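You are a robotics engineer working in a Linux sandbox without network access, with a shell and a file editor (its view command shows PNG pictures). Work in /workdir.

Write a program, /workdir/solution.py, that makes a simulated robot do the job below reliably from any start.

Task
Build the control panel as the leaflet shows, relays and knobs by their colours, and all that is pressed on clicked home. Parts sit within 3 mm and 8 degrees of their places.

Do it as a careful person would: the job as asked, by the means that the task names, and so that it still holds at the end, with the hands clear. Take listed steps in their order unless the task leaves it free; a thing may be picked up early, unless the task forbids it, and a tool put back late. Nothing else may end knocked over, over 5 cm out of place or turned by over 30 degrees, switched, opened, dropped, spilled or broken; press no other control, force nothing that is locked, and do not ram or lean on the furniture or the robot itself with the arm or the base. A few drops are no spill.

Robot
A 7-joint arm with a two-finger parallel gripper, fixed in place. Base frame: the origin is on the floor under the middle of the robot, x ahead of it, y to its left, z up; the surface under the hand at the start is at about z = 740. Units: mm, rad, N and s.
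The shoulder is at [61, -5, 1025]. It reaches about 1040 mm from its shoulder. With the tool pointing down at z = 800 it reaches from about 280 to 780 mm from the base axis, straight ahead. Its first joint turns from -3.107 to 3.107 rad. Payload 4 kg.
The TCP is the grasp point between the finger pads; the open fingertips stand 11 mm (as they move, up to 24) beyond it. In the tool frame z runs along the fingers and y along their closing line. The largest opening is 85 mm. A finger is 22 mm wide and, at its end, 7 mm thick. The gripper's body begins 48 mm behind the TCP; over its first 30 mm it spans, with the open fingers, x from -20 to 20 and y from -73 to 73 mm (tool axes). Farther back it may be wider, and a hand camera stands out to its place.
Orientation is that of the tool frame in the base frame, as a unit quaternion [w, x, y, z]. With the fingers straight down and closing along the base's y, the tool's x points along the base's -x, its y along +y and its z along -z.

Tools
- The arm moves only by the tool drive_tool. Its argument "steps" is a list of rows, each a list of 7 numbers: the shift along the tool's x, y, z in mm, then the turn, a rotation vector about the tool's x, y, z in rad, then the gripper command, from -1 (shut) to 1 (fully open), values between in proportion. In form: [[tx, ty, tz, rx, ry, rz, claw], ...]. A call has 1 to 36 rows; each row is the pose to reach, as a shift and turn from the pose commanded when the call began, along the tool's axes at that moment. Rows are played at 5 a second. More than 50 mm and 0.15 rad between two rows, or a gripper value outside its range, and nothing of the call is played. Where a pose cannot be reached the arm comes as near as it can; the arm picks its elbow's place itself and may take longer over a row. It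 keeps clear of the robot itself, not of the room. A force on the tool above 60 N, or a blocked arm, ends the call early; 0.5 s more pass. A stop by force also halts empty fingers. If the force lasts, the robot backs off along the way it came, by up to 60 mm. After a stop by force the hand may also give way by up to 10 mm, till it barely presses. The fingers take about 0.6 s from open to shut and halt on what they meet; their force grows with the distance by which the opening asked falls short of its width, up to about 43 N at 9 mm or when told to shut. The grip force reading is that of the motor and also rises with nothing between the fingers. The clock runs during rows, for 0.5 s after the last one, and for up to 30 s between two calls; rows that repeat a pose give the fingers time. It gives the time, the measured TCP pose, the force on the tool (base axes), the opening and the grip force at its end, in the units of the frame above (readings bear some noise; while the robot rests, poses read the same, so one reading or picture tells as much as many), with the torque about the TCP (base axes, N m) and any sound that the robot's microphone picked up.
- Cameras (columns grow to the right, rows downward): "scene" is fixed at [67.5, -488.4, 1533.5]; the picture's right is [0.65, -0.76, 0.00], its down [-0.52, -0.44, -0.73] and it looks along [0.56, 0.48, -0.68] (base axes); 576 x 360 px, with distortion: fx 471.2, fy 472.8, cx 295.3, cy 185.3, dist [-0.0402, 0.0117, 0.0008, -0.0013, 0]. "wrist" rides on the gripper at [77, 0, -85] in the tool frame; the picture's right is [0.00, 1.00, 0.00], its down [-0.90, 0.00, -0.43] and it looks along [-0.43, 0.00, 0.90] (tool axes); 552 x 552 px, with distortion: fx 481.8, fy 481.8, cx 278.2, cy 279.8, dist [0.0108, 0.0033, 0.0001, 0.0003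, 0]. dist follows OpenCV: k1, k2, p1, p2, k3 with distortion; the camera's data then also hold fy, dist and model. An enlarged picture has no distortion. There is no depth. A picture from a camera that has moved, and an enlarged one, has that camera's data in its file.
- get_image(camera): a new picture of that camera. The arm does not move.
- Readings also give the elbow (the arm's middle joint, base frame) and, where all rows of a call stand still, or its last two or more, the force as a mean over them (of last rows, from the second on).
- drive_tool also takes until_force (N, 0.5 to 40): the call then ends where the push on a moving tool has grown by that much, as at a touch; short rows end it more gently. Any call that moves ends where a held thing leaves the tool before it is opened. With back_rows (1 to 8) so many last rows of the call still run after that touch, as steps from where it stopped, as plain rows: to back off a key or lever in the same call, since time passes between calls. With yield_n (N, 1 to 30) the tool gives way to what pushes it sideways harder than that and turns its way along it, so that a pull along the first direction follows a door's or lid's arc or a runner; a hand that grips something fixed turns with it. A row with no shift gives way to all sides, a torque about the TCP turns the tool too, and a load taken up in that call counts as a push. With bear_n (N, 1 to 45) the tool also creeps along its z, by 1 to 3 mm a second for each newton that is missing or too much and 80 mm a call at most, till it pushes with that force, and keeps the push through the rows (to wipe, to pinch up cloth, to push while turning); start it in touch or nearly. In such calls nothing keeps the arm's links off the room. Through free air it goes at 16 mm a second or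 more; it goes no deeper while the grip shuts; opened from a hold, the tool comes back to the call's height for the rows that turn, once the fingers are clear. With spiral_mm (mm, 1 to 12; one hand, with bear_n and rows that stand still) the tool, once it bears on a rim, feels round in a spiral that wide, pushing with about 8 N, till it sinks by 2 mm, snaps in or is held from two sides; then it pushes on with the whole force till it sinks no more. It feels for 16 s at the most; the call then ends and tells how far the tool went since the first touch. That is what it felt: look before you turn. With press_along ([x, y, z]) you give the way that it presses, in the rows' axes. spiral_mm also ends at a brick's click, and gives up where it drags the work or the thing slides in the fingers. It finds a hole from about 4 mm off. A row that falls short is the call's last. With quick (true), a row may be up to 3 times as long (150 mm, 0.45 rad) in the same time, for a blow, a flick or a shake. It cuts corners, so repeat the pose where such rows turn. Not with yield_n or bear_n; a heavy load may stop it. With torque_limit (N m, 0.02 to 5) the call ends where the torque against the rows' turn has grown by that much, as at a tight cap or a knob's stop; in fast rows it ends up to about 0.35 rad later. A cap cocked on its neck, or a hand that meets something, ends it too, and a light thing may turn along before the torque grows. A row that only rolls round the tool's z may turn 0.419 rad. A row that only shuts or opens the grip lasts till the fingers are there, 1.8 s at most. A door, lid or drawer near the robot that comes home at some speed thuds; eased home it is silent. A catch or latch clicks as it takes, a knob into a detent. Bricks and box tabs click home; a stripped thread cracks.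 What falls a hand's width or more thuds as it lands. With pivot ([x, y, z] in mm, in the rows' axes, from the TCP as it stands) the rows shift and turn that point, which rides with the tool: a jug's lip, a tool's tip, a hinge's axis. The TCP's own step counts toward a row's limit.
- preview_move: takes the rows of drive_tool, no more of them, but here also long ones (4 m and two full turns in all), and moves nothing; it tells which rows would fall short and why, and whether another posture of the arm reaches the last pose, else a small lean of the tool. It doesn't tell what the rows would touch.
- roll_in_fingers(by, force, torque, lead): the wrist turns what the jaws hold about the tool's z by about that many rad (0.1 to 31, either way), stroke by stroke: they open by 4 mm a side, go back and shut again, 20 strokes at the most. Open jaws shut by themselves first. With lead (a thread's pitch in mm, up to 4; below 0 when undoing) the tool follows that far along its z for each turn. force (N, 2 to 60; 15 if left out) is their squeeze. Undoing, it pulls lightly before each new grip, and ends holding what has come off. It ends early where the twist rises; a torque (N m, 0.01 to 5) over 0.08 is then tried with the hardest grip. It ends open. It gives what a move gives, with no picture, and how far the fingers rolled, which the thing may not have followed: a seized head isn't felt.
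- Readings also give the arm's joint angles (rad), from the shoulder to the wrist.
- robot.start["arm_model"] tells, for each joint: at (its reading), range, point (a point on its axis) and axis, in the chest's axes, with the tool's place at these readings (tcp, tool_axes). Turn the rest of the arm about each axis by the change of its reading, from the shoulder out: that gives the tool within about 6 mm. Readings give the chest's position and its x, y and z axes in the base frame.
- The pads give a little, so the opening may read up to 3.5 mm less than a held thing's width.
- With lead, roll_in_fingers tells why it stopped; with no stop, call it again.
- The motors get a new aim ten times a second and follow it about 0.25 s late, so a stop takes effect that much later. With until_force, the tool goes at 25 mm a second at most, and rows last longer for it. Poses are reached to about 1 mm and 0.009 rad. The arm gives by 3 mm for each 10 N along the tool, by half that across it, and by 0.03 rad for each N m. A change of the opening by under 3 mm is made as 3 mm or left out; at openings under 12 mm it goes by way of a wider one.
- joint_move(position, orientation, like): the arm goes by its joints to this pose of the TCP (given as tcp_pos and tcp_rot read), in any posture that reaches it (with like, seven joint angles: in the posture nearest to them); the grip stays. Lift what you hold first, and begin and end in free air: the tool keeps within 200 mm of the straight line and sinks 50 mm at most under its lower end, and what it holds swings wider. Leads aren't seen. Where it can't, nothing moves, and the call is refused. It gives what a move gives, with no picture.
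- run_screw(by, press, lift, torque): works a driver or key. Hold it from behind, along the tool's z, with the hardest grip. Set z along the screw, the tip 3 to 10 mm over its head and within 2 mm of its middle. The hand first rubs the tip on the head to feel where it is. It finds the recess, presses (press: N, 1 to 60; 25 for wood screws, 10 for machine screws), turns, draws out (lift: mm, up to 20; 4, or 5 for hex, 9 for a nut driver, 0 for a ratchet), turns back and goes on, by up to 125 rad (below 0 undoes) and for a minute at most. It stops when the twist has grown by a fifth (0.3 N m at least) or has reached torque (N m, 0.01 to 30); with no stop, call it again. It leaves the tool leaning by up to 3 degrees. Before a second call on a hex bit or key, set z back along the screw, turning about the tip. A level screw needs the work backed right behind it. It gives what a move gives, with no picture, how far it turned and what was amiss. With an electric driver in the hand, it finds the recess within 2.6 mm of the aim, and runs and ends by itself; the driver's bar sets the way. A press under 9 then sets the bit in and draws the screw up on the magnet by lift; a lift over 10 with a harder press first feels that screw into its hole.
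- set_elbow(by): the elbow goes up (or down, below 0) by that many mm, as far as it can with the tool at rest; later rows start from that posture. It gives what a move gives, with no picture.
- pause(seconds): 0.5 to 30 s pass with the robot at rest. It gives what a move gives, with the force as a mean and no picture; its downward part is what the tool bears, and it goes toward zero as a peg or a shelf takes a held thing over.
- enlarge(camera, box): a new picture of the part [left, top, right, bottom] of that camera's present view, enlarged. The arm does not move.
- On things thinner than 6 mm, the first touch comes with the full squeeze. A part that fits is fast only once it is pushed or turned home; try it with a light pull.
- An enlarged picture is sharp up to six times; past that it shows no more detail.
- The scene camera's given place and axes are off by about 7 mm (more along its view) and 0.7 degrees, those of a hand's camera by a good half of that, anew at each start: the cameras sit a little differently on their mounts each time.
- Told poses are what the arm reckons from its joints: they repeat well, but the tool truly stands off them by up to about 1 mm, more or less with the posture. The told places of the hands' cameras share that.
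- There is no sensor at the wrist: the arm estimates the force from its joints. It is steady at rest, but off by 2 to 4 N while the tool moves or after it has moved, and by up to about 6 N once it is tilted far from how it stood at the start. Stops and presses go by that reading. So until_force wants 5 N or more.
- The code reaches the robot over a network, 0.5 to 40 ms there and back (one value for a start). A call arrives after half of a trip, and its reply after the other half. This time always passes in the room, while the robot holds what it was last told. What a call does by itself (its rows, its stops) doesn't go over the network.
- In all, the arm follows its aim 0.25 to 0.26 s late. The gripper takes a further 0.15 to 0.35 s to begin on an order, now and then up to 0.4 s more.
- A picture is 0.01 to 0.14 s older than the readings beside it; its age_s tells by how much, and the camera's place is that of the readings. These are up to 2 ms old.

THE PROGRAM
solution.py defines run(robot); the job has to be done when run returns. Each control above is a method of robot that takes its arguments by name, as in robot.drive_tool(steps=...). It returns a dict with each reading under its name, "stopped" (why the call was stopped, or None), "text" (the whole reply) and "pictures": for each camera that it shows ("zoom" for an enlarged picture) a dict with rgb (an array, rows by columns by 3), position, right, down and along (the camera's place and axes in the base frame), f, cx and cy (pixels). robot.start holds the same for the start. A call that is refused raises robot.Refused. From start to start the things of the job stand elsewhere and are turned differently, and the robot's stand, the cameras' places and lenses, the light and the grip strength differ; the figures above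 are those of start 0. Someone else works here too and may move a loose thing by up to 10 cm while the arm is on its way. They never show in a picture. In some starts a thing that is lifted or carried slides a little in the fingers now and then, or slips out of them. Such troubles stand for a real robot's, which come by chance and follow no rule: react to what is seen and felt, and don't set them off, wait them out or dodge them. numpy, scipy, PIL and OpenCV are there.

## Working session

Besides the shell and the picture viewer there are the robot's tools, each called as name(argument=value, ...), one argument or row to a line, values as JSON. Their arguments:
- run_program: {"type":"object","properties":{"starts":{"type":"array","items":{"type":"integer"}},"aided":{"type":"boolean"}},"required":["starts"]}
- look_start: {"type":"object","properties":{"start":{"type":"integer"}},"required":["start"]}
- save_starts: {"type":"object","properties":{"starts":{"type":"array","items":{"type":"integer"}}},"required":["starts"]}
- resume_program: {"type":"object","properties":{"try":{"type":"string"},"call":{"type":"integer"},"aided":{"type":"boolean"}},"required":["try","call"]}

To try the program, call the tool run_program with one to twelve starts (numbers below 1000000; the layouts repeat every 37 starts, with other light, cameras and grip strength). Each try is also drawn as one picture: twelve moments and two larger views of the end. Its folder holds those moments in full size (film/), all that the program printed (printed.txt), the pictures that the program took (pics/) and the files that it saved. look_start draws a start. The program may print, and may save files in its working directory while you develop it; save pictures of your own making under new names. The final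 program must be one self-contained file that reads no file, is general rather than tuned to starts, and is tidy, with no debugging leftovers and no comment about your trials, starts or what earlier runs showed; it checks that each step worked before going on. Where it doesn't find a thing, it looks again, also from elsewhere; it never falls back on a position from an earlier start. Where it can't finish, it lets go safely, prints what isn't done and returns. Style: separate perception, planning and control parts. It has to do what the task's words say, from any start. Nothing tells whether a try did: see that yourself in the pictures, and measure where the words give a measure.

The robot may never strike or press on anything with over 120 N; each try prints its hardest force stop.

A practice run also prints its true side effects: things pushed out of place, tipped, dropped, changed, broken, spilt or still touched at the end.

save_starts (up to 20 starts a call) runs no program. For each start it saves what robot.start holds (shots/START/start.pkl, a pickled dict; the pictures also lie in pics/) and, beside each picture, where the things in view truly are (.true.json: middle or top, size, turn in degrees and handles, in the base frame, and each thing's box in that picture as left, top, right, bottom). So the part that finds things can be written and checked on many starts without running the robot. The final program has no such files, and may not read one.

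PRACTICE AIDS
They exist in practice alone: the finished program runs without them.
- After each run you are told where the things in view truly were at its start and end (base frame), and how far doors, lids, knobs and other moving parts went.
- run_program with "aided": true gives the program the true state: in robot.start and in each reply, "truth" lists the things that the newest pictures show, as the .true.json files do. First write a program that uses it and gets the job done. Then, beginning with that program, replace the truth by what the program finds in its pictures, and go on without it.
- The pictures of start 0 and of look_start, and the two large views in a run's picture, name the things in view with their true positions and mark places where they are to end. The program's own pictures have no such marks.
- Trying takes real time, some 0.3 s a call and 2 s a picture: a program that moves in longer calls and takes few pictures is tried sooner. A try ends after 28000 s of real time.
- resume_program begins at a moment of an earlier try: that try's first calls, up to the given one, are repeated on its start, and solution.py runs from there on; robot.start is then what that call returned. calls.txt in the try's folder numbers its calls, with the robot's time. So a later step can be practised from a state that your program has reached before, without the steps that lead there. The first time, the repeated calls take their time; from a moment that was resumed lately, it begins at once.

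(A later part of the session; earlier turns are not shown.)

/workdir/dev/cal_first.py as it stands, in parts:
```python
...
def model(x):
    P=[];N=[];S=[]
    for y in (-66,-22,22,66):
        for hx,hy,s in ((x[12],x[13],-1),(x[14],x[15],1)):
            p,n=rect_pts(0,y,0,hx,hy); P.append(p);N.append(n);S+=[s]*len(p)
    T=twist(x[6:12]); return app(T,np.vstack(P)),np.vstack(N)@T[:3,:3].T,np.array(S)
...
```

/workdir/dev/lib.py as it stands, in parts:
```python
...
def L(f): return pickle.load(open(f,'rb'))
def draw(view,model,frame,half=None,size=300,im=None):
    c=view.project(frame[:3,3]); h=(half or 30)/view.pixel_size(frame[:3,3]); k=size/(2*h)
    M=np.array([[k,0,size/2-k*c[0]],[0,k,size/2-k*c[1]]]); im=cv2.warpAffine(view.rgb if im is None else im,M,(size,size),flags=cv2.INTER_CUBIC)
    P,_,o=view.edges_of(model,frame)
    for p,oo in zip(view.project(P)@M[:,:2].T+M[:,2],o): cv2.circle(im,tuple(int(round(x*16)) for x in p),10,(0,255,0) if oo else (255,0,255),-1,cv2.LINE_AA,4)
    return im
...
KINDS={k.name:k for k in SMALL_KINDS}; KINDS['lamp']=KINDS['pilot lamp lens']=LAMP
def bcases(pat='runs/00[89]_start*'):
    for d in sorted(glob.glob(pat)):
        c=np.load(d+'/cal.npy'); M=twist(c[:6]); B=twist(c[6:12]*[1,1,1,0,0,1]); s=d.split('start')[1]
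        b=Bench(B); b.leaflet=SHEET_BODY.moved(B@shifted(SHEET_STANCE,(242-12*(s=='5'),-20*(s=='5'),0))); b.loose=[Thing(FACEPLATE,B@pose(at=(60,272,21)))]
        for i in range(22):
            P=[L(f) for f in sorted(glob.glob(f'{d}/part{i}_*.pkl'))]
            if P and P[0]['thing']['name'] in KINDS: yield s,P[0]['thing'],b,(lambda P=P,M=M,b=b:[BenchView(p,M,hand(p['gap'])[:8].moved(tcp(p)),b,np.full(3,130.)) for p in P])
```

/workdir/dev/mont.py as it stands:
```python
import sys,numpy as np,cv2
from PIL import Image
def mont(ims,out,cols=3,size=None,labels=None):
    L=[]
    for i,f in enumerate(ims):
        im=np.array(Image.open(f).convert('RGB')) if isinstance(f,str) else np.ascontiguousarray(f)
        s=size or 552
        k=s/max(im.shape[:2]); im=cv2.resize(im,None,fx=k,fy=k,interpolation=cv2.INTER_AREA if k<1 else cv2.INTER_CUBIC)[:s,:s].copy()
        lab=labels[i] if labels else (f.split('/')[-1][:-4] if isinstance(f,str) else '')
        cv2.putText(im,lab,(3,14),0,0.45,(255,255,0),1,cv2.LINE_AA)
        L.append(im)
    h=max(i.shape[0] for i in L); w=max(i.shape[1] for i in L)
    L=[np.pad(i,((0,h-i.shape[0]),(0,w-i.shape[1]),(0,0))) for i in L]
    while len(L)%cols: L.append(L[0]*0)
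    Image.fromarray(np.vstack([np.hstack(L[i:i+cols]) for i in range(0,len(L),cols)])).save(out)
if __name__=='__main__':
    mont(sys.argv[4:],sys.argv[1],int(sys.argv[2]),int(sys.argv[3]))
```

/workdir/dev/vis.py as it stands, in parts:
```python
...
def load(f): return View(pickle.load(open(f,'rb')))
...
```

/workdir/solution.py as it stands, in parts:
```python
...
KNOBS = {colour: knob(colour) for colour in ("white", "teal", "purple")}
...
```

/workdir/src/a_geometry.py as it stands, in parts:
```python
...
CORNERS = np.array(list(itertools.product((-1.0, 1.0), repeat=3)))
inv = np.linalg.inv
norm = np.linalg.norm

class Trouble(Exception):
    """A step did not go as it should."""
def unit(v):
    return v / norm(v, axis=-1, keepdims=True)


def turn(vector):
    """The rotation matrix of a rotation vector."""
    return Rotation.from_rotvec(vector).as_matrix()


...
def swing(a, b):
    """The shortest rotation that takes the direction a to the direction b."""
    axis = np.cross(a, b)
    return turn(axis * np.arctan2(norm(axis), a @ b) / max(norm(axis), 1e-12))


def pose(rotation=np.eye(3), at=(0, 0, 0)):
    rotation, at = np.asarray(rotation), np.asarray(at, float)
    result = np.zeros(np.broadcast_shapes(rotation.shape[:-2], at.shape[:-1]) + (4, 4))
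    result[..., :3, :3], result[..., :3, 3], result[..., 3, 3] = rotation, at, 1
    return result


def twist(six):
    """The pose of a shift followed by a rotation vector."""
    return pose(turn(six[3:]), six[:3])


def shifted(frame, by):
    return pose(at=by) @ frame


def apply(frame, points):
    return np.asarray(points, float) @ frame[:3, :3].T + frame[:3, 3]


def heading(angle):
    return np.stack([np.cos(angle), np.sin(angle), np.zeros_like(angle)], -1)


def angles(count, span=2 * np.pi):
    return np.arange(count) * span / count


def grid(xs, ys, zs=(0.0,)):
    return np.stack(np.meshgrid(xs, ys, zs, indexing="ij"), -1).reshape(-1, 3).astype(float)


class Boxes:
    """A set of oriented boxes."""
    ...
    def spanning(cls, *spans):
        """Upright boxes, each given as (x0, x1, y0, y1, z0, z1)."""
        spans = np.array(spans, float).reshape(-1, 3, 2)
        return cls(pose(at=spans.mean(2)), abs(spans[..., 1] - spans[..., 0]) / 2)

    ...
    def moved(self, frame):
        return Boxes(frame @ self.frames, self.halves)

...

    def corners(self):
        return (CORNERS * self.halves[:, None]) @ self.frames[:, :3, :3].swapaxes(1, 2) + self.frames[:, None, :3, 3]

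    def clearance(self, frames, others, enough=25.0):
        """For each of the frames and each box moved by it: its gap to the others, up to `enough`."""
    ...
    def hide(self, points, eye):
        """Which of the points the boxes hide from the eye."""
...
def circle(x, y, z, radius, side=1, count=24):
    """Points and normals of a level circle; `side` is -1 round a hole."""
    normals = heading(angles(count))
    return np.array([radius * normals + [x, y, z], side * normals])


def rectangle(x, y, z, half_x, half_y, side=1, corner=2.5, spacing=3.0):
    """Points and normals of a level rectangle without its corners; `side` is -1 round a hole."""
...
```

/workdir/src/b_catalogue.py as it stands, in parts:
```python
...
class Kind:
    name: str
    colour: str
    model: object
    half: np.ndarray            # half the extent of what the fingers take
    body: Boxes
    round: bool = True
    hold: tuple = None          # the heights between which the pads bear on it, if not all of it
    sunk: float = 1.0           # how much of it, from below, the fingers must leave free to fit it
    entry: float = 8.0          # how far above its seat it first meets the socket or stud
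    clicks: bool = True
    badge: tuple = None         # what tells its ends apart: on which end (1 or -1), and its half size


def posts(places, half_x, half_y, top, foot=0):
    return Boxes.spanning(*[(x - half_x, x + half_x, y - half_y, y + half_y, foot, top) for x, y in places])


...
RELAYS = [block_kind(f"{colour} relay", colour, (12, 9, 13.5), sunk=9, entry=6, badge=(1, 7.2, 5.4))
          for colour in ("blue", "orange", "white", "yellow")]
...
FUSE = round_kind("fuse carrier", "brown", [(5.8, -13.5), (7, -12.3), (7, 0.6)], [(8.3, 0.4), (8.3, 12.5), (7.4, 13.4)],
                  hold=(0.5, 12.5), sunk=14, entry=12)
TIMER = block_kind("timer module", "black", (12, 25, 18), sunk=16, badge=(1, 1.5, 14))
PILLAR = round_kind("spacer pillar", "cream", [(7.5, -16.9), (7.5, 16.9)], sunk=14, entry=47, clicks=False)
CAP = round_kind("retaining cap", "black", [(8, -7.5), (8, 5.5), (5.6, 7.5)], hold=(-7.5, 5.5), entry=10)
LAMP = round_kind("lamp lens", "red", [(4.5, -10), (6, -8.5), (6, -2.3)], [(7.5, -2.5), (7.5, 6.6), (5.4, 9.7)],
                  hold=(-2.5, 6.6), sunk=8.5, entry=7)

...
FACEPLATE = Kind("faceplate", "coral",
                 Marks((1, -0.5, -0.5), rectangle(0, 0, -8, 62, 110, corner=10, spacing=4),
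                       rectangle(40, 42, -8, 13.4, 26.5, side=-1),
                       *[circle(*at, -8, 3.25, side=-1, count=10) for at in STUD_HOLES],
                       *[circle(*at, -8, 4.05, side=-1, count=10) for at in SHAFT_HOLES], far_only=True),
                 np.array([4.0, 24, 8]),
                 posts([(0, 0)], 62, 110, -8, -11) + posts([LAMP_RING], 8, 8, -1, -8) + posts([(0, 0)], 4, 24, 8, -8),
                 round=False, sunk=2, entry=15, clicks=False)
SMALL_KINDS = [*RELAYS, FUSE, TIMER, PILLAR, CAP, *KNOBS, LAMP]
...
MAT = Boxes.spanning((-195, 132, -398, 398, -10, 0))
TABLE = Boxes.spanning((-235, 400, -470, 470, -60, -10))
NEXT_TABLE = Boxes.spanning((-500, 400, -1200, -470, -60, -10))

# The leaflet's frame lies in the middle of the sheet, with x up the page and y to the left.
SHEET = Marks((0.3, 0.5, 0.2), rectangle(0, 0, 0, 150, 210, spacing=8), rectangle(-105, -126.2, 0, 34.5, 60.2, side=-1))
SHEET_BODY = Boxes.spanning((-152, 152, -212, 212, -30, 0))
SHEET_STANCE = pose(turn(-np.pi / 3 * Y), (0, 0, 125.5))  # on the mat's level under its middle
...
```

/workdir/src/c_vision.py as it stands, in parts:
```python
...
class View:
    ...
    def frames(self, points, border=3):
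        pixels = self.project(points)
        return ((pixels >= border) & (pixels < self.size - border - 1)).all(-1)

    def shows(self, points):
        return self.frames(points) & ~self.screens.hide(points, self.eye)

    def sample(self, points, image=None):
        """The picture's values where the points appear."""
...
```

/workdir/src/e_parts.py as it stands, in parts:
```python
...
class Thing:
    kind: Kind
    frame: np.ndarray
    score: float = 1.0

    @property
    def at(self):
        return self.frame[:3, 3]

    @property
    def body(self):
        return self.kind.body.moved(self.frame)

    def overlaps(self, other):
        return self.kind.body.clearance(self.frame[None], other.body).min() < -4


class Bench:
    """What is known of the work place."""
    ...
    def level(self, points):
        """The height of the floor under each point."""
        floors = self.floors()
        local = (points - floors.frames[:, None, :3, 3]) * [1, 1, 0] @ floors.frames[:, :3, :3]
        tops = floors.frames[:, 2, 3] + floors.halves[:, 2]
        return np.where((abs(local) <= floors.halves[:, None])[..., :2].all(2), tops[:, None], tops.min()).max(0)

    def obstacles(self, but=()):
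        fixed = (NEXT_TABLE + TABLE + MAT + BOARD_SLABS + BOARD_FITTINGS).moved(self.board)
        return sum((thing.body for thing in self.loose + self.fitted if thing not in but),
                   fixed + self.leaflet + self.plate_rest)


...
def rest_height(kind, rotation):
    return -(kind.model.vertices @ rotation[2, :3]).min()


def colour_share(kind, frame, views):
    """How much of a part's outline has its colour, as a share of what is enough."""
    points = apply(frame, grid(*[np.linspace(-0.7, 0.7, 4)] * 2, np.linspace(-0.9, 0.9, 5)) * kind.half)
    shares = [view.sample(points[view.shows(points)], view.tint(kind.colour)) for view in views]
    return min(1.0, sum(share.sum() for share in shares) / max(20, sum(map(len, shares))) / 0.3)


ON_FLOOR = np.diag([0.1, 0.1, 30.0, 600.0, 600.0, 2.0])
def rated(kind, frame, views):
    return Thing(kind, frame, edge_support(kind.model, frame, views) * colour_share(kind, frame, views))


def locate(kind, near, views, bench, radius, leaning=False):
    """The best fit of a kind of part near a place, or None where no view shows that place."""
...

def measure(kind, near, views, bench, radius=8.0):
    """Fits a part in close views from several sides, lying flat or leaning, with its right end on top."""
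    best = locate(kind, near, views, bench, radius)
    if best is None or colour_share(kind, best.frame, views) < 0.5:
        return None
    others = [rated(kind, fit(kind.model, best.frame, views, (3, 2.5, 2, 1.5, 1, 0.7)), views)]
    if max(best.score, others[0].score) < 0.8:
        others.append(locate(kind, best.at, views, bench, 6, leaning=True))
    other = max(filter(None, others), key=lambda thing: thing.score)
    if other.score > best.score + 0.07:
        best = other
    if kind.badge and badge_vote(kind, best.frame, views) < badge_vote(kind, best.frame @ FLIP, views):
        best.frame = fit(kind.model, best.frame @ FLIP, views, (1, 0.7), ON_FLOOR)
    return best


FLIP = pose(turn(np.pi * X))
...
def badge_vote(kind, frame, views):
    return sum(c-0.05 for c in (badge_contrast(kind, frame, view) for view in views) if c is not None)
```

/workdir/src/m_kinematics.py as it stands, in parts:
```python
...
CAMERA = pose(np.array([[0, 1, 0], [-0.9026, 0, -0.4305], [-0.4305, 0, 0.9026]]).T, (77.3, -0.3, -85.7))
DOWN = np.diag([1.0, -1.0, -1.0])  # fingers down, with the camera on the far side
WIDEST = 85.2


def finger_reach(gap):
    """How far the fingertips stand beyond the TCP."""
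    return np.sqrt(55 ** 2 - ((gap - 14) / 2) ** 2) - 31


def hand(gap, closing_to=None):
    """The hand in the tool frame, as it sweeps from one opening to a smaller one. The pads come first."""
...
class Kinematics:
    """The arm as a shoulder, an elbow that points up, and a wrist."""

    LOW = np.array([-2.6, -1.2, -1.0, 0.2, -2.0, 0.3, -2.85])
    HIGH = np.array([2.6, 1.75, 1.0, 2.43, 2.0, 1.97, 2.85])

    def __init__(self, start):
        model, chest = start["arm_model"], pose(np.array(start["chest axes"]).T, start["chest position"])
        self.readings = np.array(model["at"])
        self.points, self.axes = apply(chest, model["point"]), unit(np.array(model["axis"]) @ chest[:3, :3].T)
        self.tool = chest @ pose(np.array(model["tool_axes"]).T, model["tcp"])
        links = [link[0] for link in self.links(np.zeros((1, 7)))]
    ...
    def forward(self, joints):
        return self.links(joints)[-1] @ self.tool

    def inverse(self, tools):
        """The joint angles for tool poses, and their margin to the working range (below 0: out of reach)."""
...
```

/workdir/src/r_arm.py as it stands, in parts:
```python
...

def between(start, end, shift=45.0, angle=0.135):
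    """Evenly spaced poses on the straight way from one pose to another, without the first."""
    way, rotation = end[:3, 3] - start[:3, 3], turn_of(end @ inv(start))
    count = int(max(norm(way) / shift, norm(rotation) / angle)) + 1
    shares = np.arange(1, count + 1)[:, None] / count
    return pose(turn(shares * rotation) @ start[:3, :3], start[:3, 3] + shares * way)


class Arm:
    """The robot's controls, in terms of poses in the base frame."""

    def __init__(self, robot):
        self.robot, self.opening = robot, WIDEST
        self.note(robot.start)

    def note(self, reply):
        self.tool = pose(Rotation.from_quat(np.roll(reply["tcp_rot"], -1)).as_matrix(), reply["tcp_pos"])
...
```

```bash
cd /workdir && python - <<'E'
p='src/e_parts.py'; s=open(p).read()
a=s.index('def measure(kind')
s=s[:a]+'''def badge_vote(kind, frame, view):
    """Above 0 where the view shows the part's badge in its place, below 0 where it shows that end to be plain."""
    end, half_x, half_y = kind.badge
    points, outward = (circle(0, 0, end * kind.half[2], half_x) if kind.round
                       else rectangle(0, 0, end * kind.half[2], half_x, half_y, corner=1, spacing=0.7))
    seen = view.shows(apply(frame, points))
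    facing = end * frame[:3, 2] @ unit(view.eye - apply(frame, points.mean(0)))
    if facing < 0.15 or seen.mean() < 0.5:
        return 0.0
    inside, outside = (np.log(view.sample(apply(frame, points[seen] + k * outward[seen])) + 20) for k in (-1.3, 1.3))
    return facing * min(abs((inside - outside).mean(0)).max() / 0.04 - 1, 2)


def measure(kind, near, views, bench, radius=8.0):
    """Fits a part in close views from several sides, lying flat or leaning, and tells its ends apart."""
    best = locate(kind, near, views, bench, radius)
    if best is None or colour_share(kind, best.frame, views) < 0.5:
        return None
    others = [rated(kind, fit(kind.model, best.frame, views, (3, 2.5, 2, 1.5, 1, 0.7)), views)]
    if max(best.score, others[0].score) < 0.8:
        others.append(locate(kind, best.at, views, bench, 6, leaning=True))
    other = max(filter(None, others), key=lambda thing: thing.score)
    best, stiffness = (other, LOOSELY) if other.score > best.score + 0.07 else (best, ON_FLOOR)
    flipped = rated(kind, fit(kind.model, best.frame @ FLIP, views, (2, 1, 0.7), stiffness), views)
    return max(best, flipped, key=lambda thing: thing.score + (
        0.15 * sum(badge_vote(kind, thing.frame, view) for view in views) if kind.badge else 0))

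'''
open(p,'w').write(s)
p='src/a_geometry.py'; s=open(p).read()
s=s.replace('inv = np.linalg.inv\n','FLIP = np.diag([1.0, -1.0, -1.0, 1.0])\ninv = np.linalg.inv\n')
s=s.replace('''    def corners(self):''','''    def near(self, point, distance):
        local = ((point - self.frames[:, :3, 3])[:, None] @ self.frames[:, :3, :3])[:, 0]
        return self[norm(np.maximum(abs(local) - self.halves, 0), axis=1) < distance]

    def corners(self):''')
s=s.replace('''    axis = np.cross(a, b)
    return turn(axis * np.arctan2(norm(axis), a @ b) / max(norm(axis), 1e-12))''','''    axis = np.cross(a + 1e-9 * np.array([1, 2, 3]), b)
    return turn(unit(axis) * np.arctan2(norm(axis), a @ b))''')
open(p,'w').write(s)
p='src/b_catalogue.py'; s=open(p).read()
s=s.replace("    sunk: float = 1.0           # how much of it, from below, the fingers must leave free to fit it","    sunk: float = 0.0           # how deep it stands in its socket")
s=s.replace("    clicks: bool = True\n","    clicks: bool = True\n    reversible: bool = False    # whether it fits either way up\n")
s=s.replace("sunk=9,","sunk=7,").replace("sunk=14, entry=12","sunk=12, entry=12").replace("sunk=16,","sunk=12,").replace("sunk=14, entry=47, clicks=False","sunk=10, entry=47,\n                    clicks=False, reversible=True").replace("sunk=8.5","sunk=7").replace("round=False, sunk=2,","round=False,")
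s=s.replace("NEXT_TABLE = Boxes.spanning((-500, 400, -1200, -470, -60, -10))\n","NEXT_TABLE = Boxes.spanning((-500, 400, -1200, -470, -60, -10))\nKEEP_OUT = Boxes.spanning((350, 600, -1200, 1200, -10, 900), (-500, 400, -1200, -680, -10, 320))\n")
open(p,'w').write(s)
p='src/e_parts.py'; s=open(p).read()
s=s.replace("fixed = (NEXT_TABLE + TABLE","fixed = (KEEP_OUT + NEXT_TABLE + TABLE")
s=s.replace('''    return -(kind.model.vertices @ rotation[2, :3]).min()''','''    """How far the part's middle lies above its lowest point."""
    corners = kind.model.vertices if kind.round else kind.body.corners()
    return -(corners @ rotation[2, :3]).min()''')
open(p,'w').write(s)
p='src/m_kinematics.py'; s=open(p).read()
s=s.replace("[-2.6, -1.2,","[-2.6, -0.4,")
s=s.rstrip('\n')+'''

    def within_reach(self, tools):
        """The poses, shifted level so that the wrist is neither too near the shoulder nor too far from it."""
        upper, fore, last = self.lengths
        wrists = tools[:, :3, 3] - last * tools[:, :3, 2] - self.shoulder
        limits = [np.sqrt((upper ** 2 + fore ** 2 + 2 * upper * fore * np.cos(bend) - wrists[:, 2] ** 2).clip(0))
                  for bend in (self.HIGH[3], self.LOW[3])]
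        out = norm(wrists[:, :2], axis=1)
        return shifted(tools, wrists * [1, 1, 0] * (out.clip(*limits) / out - 1)[:, None])

'''
open(p,'w').write(s)
E
cat > src/n_planner.py <<'E'

# ======================================================================================
# Planning: views, grips and routes
# ======================================================================================

STAND_OFF = 35.0        # the hand comes in and draws back this far along its fingers
STEEPEST = 1.12         # the hand's largest lean from upright
ROOM = np.array([1, 1, 1, 1, 2, 2, 3, 3, 6, 6, 6, 6])  # what each box of the hand needs round it


@dataclass
class Move:
    """Take a thing, and either fit it or set it down."""
    thing: Thing
    grip: np.ndarray    # the tool in the part's frame
    width: float
    opening: float
    goal: np.ndarray    # the part's pose at the end
    fits: bool
    cost: float


def backed(tools, by=STAND_OFF):
    return tools @ pose(at=-by * Z)


def grip_faces(thing):
    """For each closing line in the part's frame: the width, points on the gripped face, and whether it is flat."""
    kind, up = thing.kind, thing.frame[2, :3]
    if kind.round:
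        line = np.outer(np.arange(*np.add(kind.hold or (-kind.half[2], kind.half[2]), (0.5, 0))), Z)
        yield from ((closing, 2 * kind.half[0], line, False) for closing in heading(angles(24) + np.arctan2(up[1], up[0])))
    for axis in [2] if kind.round else [0] if kind is FACEPLATE else range(3):
        face = grid(*[[0] if k == axis else np.linspace(1.5 - half, half - 1.5, int(half)) for k, half in enumerate(kind.half)])
        face = face[norm(face, axis=1) < kind.half[0] - 2] if kind.round else face
        yield from ((sign * np.eye(3)[axis], 2 * kind.half[axis], face, True) for sign in (1, -1))


def grips(thing):
    """Ways to take a thing from above: tool poses in its frame, widths, and costs for a poor hold."""
    up, found = thing.frame[2, :3], []
    depth, side, _ = grid([2, 3, 4, 5, 6, 7, 8, 9, 10, 11, 12, 14, 16, 18, 21, 25], [0, -2, 2, -4, 4, -7, 7, -10, 10, -13, 13]).T
    for closing, width, face, flat in grip_faces(thing):
        if abs(closing @ up) > 0.6:
            continue
        for along in turn(np.outer(np.arange(-8, 9) * np.pi / 24, closing)) @ unit((closing @ up) * closing - up):
            across = np.cross(closing, along)
            x, z = face @ across, face @ along
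            middle, tip = x.mean() + side, z.min() + depth
            off = abs(x - middle[:, None])
            inside = np.minimum(tip[:, None] - z - 0.2, 10.8 - off).clip(0, 1.5) / 1.5
            length = 1.2 * np.sqrt(inside.sum(1)) if flat else inside.sum(1)
            good = (length > 2.5) & (-along @ up > np.cos(STEEPEST))
            share = inside[good] / inside[good].sum(1, keepdims=True)
            cost = (10 / length[good] + 0.7 * ((share * off[good]).sum(1) / 11) ** 2 + 0.02 * norm(share @ face, axis=1)
                    + 0.03 * abs(side[good]) + 12 * (closing @ up) ** 2 + (flat and thing.kind.round))
            at = np.outer(middle[good], across) + np.outer(tip[good] - finger_reach(width), along)
            found.append((pose(np.array([across, closing, along]).T, at), np.full(good.sum(), width), cost))
    return [np.concatenate(column) for column in zip(*found)]


def tightness(room):
    return np.where(room > 0, 1.5 * np.exp(-room.clip(0)), np.inf)


def floor_room(shape, up, heights):
    """The room that the hand has over a floor; `up` is in the tool's axes, `heights` are the TCP's."""
    lowest = up @ shape.frames[:, :3, 3].T - abs(up) @ shape.halves.T
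    return (heights[:, None] + lowest - ROOM).min(1)


class Planner:
    def __init__(self, kinematics, bench):
        self.kinematics, self.bench = kinematics, bench

    def strain(self, tools):
        """The cost of the arm's posture at each pose; infinite out of reach."""
        joints, margin = self.kinematics.inverse(tools)
        cost = np.exp(-margin.clip(0) / 0.12) + 0.05 * abs(joints[:, 6]) + 0.1 * abs(joints[:, 4])
        return np.where(margin > 0, cost, np.inf)

    def visit(self, tools, opening, width, obstacles):
        """The cost of working the fingers at each pose; infinite where the hand cannot come, or go up."""
        cost = np.max([self.strain(poses) for poses in (tools, backed(tools), shifted(tools, 30 * Z))], 0)
        room = np.where(np.isfinite(cost), 9.0, -1.0)
        for shape, back in ((hand(opening, width), 0), (hand(opening), STAND_OFF / 2), (hand(opening), STAND_OFF)):
            free = room > 0
            room[free] = np.minimum(room[free], (shape.clearance(backed(tools[free], back), obstacles, 10) - ROOM).min(1))
        return cost + tightness(room)

    def free_spots(self, thing, count=5):
        """Clear places on the mat where the arm can work from all sides."""
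        spots = apply(self.bench.board @ MAT.frames[0], grid(*[np.arange(40 - h, h - 39, 15) for h in MAT.halves[0, :2]], [5]))
        others = self.bench.obstacles(but=[thing])
        others = others[others.corners()[..., 2].max(1) > spots[0, 2] + 3]
        room = posts([(0, 0)], 1, 1, 20).clearance(pose(at=spots), others, 90)[:, 0]
        inside = (MAT.halves[0, :2] - abs(apply(inv(self.bench.board @ MAT.frames[0]), spots)[:, :2])).min(1)
        radius = norm((spots - self.kinematics.shoulder)[:, :2], axis=1)
        cost = (6 * np.exp((thing.kind.half.max() - room) / 25) + 4 * np.exp(-inside / 35) + ((radius - 480) / 130) ** 2
                + norm(spots - thing.at, axis=1) / 500 + norm(spots - self.bench.board[:3, 3], axis=1) / 1000)
        chosen = []
        for k in np.argsort(cost):
            if len(chosen) < count and all(norm(spots[k] - spots[other]) > 50 for other in chosen):
                chosen.append(k)
        return spots[chosen], cost[chosen] - cost.min()

    def best_move(self, thing, options, ups, seat=None, ignore=()):
        """The best of the grips, where each leaves the part with the direction in `ups` upward."""
        (poses, widths, hold), kind = options, thing.kind
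        tools, others = thing.frame @ poses, self.bench.obstacles(but=[thing, *ignore])
        tool_ups = (ups[:, None] @ poses[:, :3, :3])[:, 0]
        leans = np.arccos((-np.array([tools[:, 2, 2], tool_ups[:, 2]])).clip(-1, 1))
        cost = np.where(leans[1] < STEEPEST, hold + (1.5 if seat is None else 6) * (leans ** 2).sum(0), np.inf)
        base = np.where(abs(ups[:, 2]) < 0.5, kind.half[0], kind.half[2]) if kind.round else abs(ups) @ kind.half
        heights = (ups * poses[:, :3, 3]).sum(1) + base - (0 if seat is None else kind.sunk + 0.5)
        floor = thing.at[2] - kind.half[2] if kind is FACEPLATE else self.bench.level(thing.at[None])[0]
        moves = []
        for width, slack in itertools.product(np.unique(widths), (12, 5)):
            shape, mine = hand(width + slack, width), np.flatnonzero((widths == width) & np.isfinite(cost))
            rough = (cost[mine] + tightness(floor_room(shape, tools[mine, 2, :3], tools[mine, 2, 3] - floor))
                     + tightness(floor_room(shape, tool_ups[mine], heights[mine])))
            mine, rough = mine[np.isfinite(rough)], rough[np.isfinite(rough)]
            if not len(mine) or rough.min() + 6 / slack > min((move.cost for move in moves), default=np.inf):
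                continue
            rough += self.strain(tools[mine])
            order = mine[np.argsort(rough)[:np.isfinite(rough).sum()]]
            for batch in np.split(order, [300, 1000, 3000, 7000, 15000])[:-1]:
                taking = cost[batch] + self.visit(tools[batch], width + slack, width, others) if len(batch) else np.zeros(0)
                ranked = np.argsort(taking)[:np.isfinite(taking).sum()]
                found = []
                for k in np.concatenate([ranked[:8], ranked[8::len(ranked) // 8 + 1]]):
                    goals, extra = self.goals(thing, ups[batch[k]], seat)
                    total = extra + self.visit(goals @ poses[batch[k]], width + 8, width, others) + taking[k] + 6 / slack
                    if np.isfinite(total.min()):
                        found.append(Move(thing, poses[batch[k]], width, width + slack, goals[total.argmin()],
                                          seat is not None, total.min()))
                moves += found
                if found:
                    break
        return min(moves, key=lambda move: move.cost, default=None)

    def goals(self, thing, up, seat=None):
        """The poses in which a part may end, and their costs: in its seat, or else on a free spot with `up` upward."""
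        kind = thing.kind
        if seat is not None:
            count = 24 if kind.round else 1 if kind is FACEPLATE else 2
            return seat @ pose(turn(np.outer(angles(count), Z))), np.zeros(count)
        (spots, costs), stance = self.spots, swing(up, Z)
        goals = pose(turn(np.outer(angles(16), Z)) @ stance, spots[:, None] + rest_height(kind, stance) * Z)
        return goals.reshape(-1, 4, 4), costs.repeat(16)

    def next_move(self, thing, seat, ignore=()):
        """Fits the part if it stands ready; else brings it a step nearer to that. Without a seat, moves it away."""
        if thing.kind.reversible and thing.frame[2, 2] < 0:
            thing.frame = thing.frame @ FLIP
        options, self.spots = grips(thing), self.free_spots(thing)
        back = -options[0][:, :3, 2]
        upright = np.where(thing.kind.reversible & (back[:, 2:] < 0), -Z, Z)
        if seat is not None:
            straight = back[:, 2] > (0.7 if thing.kind is FACEPLATE else 0.985)
            move = self.best_move(thing, [column[straight] for column in options], upright[straight], seat, ignore)
            if move and (move.cost < 7 or thing.kind is FACEPLATE or thing.handled > 2):
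                return move
        across = np.cross(options[0][:, :3, 1], Z)
        lying = unit(back * [1, 1, 0] + 1e-6 * across)
        if not thing.kind.round:
            lying = np.sign(lying) * np.eye(3)[abs(lying).argmax(1)]
        for ups in [upright] if thing.kind is FACEPLATE else [upright, lying, -upright]:
            move = self.best_move(thing, options, ups, None, ignore)
            if move:
                return move
        return None

    def viewpoint(self, target, side, distance, joints, shape, ignore=()):
        """A tool pose from which the hand's camera sees the target, from as near that side as it can."""
        sides = np.vstack([side, Z] + [np.sin(tilt) * heading(angles(16)) + np.cos(tilt) * Z for tilt in (0.2, 0.4, 0.6, 0.8, 1.0)])
        rolls = turn(np.outer(angles(16), Z)) @ turn(-SIGHT * Y) @ DOWN
        rotations = np.concatenate([swing(Z, each) @ rolls for each in sides])
        sides = sides.repeat(len(rolls), 0)
        tools = pose(rotations, target + distance * sides - rotations @ CAMERA[:3, 3])
        way = abs(self.kinematics.inverse(tools)[0] - joints).sum(1)
        cost = 4 * norm(sides - side, axis=1) + 0.7 * self.strain(tools) + 0.2 * way
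        obstacles = self.bench.obstacles(but=ignore)
        cost += 3 * obstacles.hide(target + distance * sides, target + 3 * Z)
        for batch in np.array_split(np.argsort(cost)[:np.isfinite(cost).sum()], 20):
            clear = shape.clearance(tools[batch], obstacles, 30).min(1) >= 30
            if clear.any():
                return tools[batch[clear][0]]
        raise Trouble("there is no place to look from")

    def route(self, joints, start, end, shape, obstacles, margin=14.0):
        """Waypoints from one pose to another: up as far as needed, across, and down."""
        goal = self.kinematics.inverse(end[None])[0][0]
        count = int(max(norm(end[:3, 3] - start[:3, 3]) / 10, abs(goal - joints).sum() / 0.1)) + 2
        shares = np.linspace(0, 1, count)[:, None]
        swung = self.kinematics.forward(joints + shares * (goal - joints))
        swung[[0, -1]] = start, end
        straight = start[:3, 3] + shares * (end[:3, 3] - start[:3, 3])
        at_ends = shape.clearance(swung[[0, -1]], obstacles, margin)
        lowest = straight[:, 2].min()
        for rise, bow in sorted(itertools.product(range(0, 330, 12), (0, 0.5, 1)), key=lambda way: way[0] + 100 * way[1]):
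            across = pose(swung[:, :3, :3], straight + bow * (swung[:, :3, 3] - straight) * [1, 1, 0])
            across[:, 2, 3] = np.maximum(straight[:, 2], lowest + rise)
            across = self.kinematics.within_reach(across)
            postures, room = self.kinematics.inverse(across)
            if room.min() < min(room[0], 0) - 0.08 or abs(np.diff(postures, axis=0)).max() > 0.5:
                continue
            if shape.clearance(across, obstacles, margin).min() < margin:
                continue
            legs = between(start, across[0], 6), between(end, across[-1], 6)
            if all((shape.clearance(leg, obstacles, 2) > np.minimum(gaps, 1) - 1).all() for leg, gaps in zip(legs, at_ends)):
                return [across, end[None]]
        raise Trouble("there is no free way")

E
python - <<'E'
p='/workdir/src/m_kinematics.py'; s=open(p).read()
s=s.replace("WIDEST = 85.2\n","SIGHT = 0.33  # the camera's clearest line of sight leans this far from the fingers' direction\nWIDEST = 85.2\n")
open(p,'w').write(s)
p='/workdir/src/e_parts.py'; s=open(p).read()
s=s.replace("    score: float = 1.0\n","    score: float = 1.0\n    handled: int = 0\n")
open(p,'w').write(s)
p='/workdir/src/r_arm.py'; s=open(p).read()
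a=s.index('def between'); b=s.index('class Arm')
btw=s[a:b]; s=s[:a]+s[b:]; open(p,'w').write(s)
p='/workdir/src/a_geometry.py'; s=open(p).read()
s=s.replace('def heading(angle):',btw+'def heading(angle):'); open(p,'w').write(s)
E
cat > dev/t_plan.py <<'E'
import sys,time; sys.path.insert(0,'dev')
exec(open('dev/lib.py').read())
res=L('dev/fits.pkl'); kin=Kinematics(L('shots/0/start.pkl'))
for s in sys.argv[1:]:
    d=f'runs/008_start{s}'; c=np.load(d+'/cal.npy'); B=twist(c[6:12]*[1,1,1,0,0,1])
    b=Bench(B); b.leaflet=SHEET_BODY.moved(B@shifted(SHEET_STANCE,(242-12*(s=='5'),-20*(s=='5'),0))); b.loose=[Thing(FACEPLATE,B@pose(at=(60,272,21)))]
    b.loose+=[Thing(KINDS[r[1]['name']],r[2]) for r in res if r[0].endswith('start'+s)]
    P=Planner(kin,b)
    for t in b.loose:
        k=t.kind; seat=B@pose(at={FACEPLATE:(-2,0,63),FUSE:(40,-28,31.5),TIMER:(38,42,36),PILLAR:(46,96,35),CAP:(46,96,63)}.get(k,(-6,66,34) if k in RELAYS else (-44,0,65)))
        f0=t.frame; out=[]
        for i in range(4):
            t0=time.time(); m=P.next_move(t,seat)
            if m is None: out.append('NONE'); break
            T0,T1=t.frame@m.grip,m.goal@m.grip; ln=lambda T:np.degrees(np.arccos(-T[2,2].clip(-1,1)))
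            t1=time.time()
            try:
                r=P.route(kin.inverse(shifted(T0,15*Z)[None])[0][0],shifted(T0,15*Z),shifted(T1,(k.entry*m.fits+15)*Z),hand(m.width)+k.body.moved(inv(m.grip)),b.obstacles(but=[t])); h=r[0][:,2,3].max()-750
            except Trouble: h=-1
            out.append(f'[{ln(T0):.0f}/{ln(T1):.0f} w{m.width:.0f}+{m.opening-m.width:.0f} c{m.cost:.1f} up{m.goal[2,2]:.0f} h{h:.0f} {t1-t0:.1f}+{time.time()-t1:.1f}s]')
            if m.fits: break
            t.frame=m.goal
        t.frame=f0; print(s,k.name,t.at.round()[:2],round(f0[2,2],1),*out)
E
python dev/t_plan.py 0 5
```

```text
0 faceplate [692. 279.] 1.0 [0/0 w8+12 c1.9 up1 h115 0.1+0.0s]
0 yellow relay [ 684. -365.] -0.0 [8/7 w27+12 c2.1 up0 h69 0.3+0.0s] [0/0 w24+12 c1.9 up0 h44 0.3+0.0s] [0/0 w24+12 c1.9 up0 h44 0.3+0.0s] [0/0 w24+12 c1.9 up0 h44 0.3+0.0s]
0 timer module [ 537. -274.] -0.0 [30/61 w50+12 c4.5 up1 h64 0.4+0.0s] [0/0 w50+12 c1.8 up1 h125 0.2+0.0s]
0 white relay [ 639. -257.] 0.0 [0/0 w24+12 c1.9 up0 h44 0.3+0.0s] [0/0 w24+12 c1.8 up0 h44 0.3+0.0s] [0/0 w24+12 c1.8 up0 h44 0.3+0.0s] [0/0 w24+12 c1.8 up0 h44 0.3+0.0s]
0 fuse carrier [ 466. -224.] 0.0 [37/52 w17+12 c5.0 up1 h67 0.2+0.0s] [0/0 w17+12 c2.0 up1 h115 0.1+0.0s]
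0 orange relay [ 745. -223.] -0.0 [8/8 w24+12 c2.1 up0 h57 0.3+0.0s] [0/0 w24+12 c1.9 up0 h44 0.3+0.0s] [0/0 w24+12 c1.9 up0 h44 0.3+0.0s] [0/0 w24+12 c1.9 up0 h44 0.3+0.0s]
0 blue relay [ 764. -169.] 0.0 [8/7 w24+12 c2.1 up0 h57 0.3+0.0s] [30/60 w24+12 c6.2 up1 h53 0.2+0.0s] [0/0 w18+12 c1.9 up1 h121 0.2+0.0s]
0 fuse carrier [764. -87.] 0.0 [8/7 w17+12 c1.8 up0 h105 0.2+0.0s] [30/60 w17+12 c6.4 up1 h55 0.2+0.0s] [0/0 w17+12 c2.0 up1 h127 0.1+0.0s]
0 spacer pillar [485.  49.] 1.0 [0/0 w15+12 c1.4 up1 h127 0.2+0.0s]
0 spacer pillar [783. 101.] -0.3 [15/0 w15+12 c1.4 up-0 h110 0.2+0.0s] [30/60 w15+12 c5.4 up-1 h54 0.3+0.0s] [0/0 w15+12 c1.4 up1 h127 0.2+0.0s]
0 retaining cap [727. 108.] -1.0 [30/60 w16+12 c9.8 up-0 h122 0.1+0.0s] [0/0 w16+12 c1.6 up0 h57 0.4+0.0s] [0/0 w16+12 c1.5 up0 h45 0.4+0.0s] [0/0 w16+12 c1.5 up0 h45 0.4+0.0s]
0 retaining cap [525. 114.] -1.0 [30/60 w16+12 c8.6 up-0 h50 0.2+0.0s] [0/0 w16+12 c1.5 up0 h45 0.4+0.0s] [0/0 w16+12 c1.5 up0 h45 0.4+0.0s] [0/0 w16+12 c1.5 up-0 h45 0.4+0.0s]
0 spacer pillar [452. 229.] 1.0 [0/0 w15+12 c1.4 up1 h127 0.2+0.0s]
0 retaining cap [543. 276.] -1.0 [30/59 w16+12 c9.6 up0 h98 0.3+0.0s] [0/0 w16+12 c1.6 up0 h69 0.4+0.0s] [0/0 w16+12 c1.4 up0 h45 0.4+0.0s] [0/0 w16+12 c1.4 up0 h45 0.4+0.0s]
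0 retaining cap [786. 281.] -1.0 [30/60 w16+12 c9.7 up0 h118 0.1+0.0s] [0/0 w16+12 c1.7 up0 h57 0.4+0.0s] [0/0 w16+12 c1.5 up0 h45 0.4+0.0s] [0/0 w16+12 c1.5 up-0 h45 0.4+0.0s]
0 spacer pillar [479. 318.] 1.0 [0/0 w15+12 c1.4 up1 h127 0.2+0.0s]
5 faceplate [692. 379.] 1.0 [8/8 w8+12 c2.4 up1 h115 0.1+0.0s]
5 timer module [ 558. -266.] 0.0 [45/44 w50+12 c4.2 up1 h67 0.2+0.0s] [0/0 w50+12 c1.8 up1 h125 0.2+0.0s]
5 yellow relay [ 677. -201.] -0.0 [1/0 w24+12 c1.9 up0 h67 0.3+0.0s] [30/60 w24+12 c5.2 up1 h53 0.3+0.0s] [0/0 w18+12 c1.8 up1 h121 0.1+0.0s]
5 fuse carrier [ 503. -159.] 0.0 [45/45 w17+12 c4.9 up1 h54 0.2+0.0s] [0/0 w17+12 c2.0 up1 h91 0.2+0.0s]
5 white relay [ 672. -146.] -0.0 [1/1 w24+12 c1.9 up0 h45 0.3+0.0s] [30/60 w24+12 c5.3 up1 h53 0.3+0.0s] [0/0 w18+12 c1.8 up1 h121 0.1+0.0s]
5 orange relay [ 711. -119.] 1.0 [0/0 w18+12 c1.8 up1 h120 0.1+0.0s]
5 blue relay [670. -45.] 0.0 [30/59 w24+12 c4.9 up1 h65 0.3+0.0s] [0/0 w18+12 c1.8 up1 h121 0.1+0.0s]
5 fuse carrier [425. 138.] 0.0 [8/0 w27+12 c5.1 up0 h69 0.4+0.0s] [30/60 w17+12 c4.9 up1 h55 0.2+0.0s] [0/0 w17+12 c2.0 up1 h103 0.1+0.0s]
5 retaining cap [724. 194.] -1.0 [30/60 w16+12 c9.0 up-0 h98 0.1+0.0s] [0/0 w16+12 c1.5 up0 h45 0.4+0.0s] [0/0 w16+12 c1.5 up-0 h45 0.4+0.0s] [0/0 w16+12 c1.5 up0 h45 0.4+0.0s]
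5 spacer pillar [492. 214.] 1.0 [0/0 w15+12 c1.4 up1 h127 0.2+0.0s]
5 retaining cap [532. 233.] -1.0 [30/59 w16+12 c8.3 up-0 h50 0.2+0.0s] [0/0 w16+12 c1.5 up-0 h45 0.4+0.0s] [0/0 w16+12 c1.4 up0 h45 0.4+0.0s] [0/0 w16+12 c1.4 up0 h45 0.4+0.0s]
5 retaining cap [540. 414.] -1.0 [30/58 w16+12 c8.3 up0 h51 0.2+0.0s] [0/0 w16+12 c1.5 up0 h45 0.4+0.0s] [0/0 w16+12 c1.4 up0 h45 0.4+0.0s] [0/0 w16+12 c1.4 up0 h45 0.4+0.0s]
5 spacer pillar [589. 453.] 1.0 [0/0 w15+12 c1.4 up1 h127 0.2+0.0s]
5 spacer pillar [458. 469.] 1.0 [0/0 w15+12 c1.4 up1 h127 0.2+0.0s]
5 spacer pillar [562. 498.] -1.0 [0/0 w15+12 c1.4 up1 h127 0.2+0.0s]
5 retaining cap [452. 503.] -1.0 [30/60 w16+12 c8.3 up0 h86 0.1+0.0s] [0/0 w16+12 c1.5 up0 h45 0.4+0.0s] [0/0 w16+12 c1.4 up-0 h45 0.4+0.0s] [0/0 w16+12 c1.4 up0 h45 0.4+0.0s]
```

```bash
cd /workdir && cat > /tmp/s.py <<'E'
import sys; sys.path.insert(0,'dev')
exec(open('dev/lib.py').read())
import json
ims=[];lab=[]
for s,t,b,V in bcases():
    k=KINDS[t['name']]
    if k not in (CAP,*KNOBS): continue
    V=V(); c=np.array(t['centre'])
    m=measure(k,c+[2,-2,0],V,b); f=rated(k,fit(k.model,m.frame@FLIP,V,(2,1,.7),ON_FLOOR),V)
    print(s,k.name[:9],t.get('tilt'),round(m.frame[2,2]),round(m.score,2),round(f.score,2),end=' | ')
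    if len(ims)<12 or t.get('tilt',0)>0: ims+=[(255*(draw(v,k.model,m.frame,16,220)/255)**.6).astype(np.uint8) for v in V]
mont(ims,'view/m.png',6,220)
print()
for s in range(12):
    d=json.load(open(f'shots/{s}/pics/000_scene.true.json')); print(s,[(t['name'][:6],t['tilt']) for t in (d if isinstance(d,list) else d['things']) if t['tilt'] not in ((0,) if t['name'] in('retaining cap','spacer pillar','faceplate') else (90,))])
E
python /tmp/s.py
```

```text
0 retaining 0 1 0.94 0.57 | 0 retaining 0 1 0.95 0.71 | 0 retaining 0 1 0.96 0.77 | 0 retaining 0 1 0.93 0.71 | 11 retaining 0 1 0.94 0.59 | 11 retaining 0 1 0.95 0.67 | 11 retaining 0 1 0.96 0.68 | 11 retaining 180 -1 0.92 0.63 | 3 retaining 0 1 0.93 0.92 | 3 retaining 0 1 0.95 0.75 | 3 retaining 90 0 0.92 0.52 | 3 retaining 90 0 0.87 0.77 | 5 retaining 0 1 0.94 0.59 | 5 retaining 0 1 0.96 0.81 | 5 retaining 0 1 0.96 0.77 | 5 retaining 0 1 0.96 0.73 | 6 retaining 0 1 0.95 0.93 | 6 retaining 87 0 0.88 0.56 | 6 retaining 0 1 0.96 0.71 | 6 retaining 0 1 0.96 0.76 | 6 teal knob None 1 0.92 0.7 | 6 purple kn None 1 0.94 0.66 | 6 white kno None 1 0.92 0.64 | 
0 [('spacer', 75)]
1 [('yellow', 0)]
2 [('spacer', 90)]
3 [('retain', 90), ('retain', 90)]
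4 [('yellow', 0)]
5 [('orange', 0)]
6 [('spacer', 73), ('retain', 87)]
7 []
8 [('spacer', 90)]
9 [('fuse c', 83)]
10 []
11 [('spacer', 75), ('retain', 180)]
```

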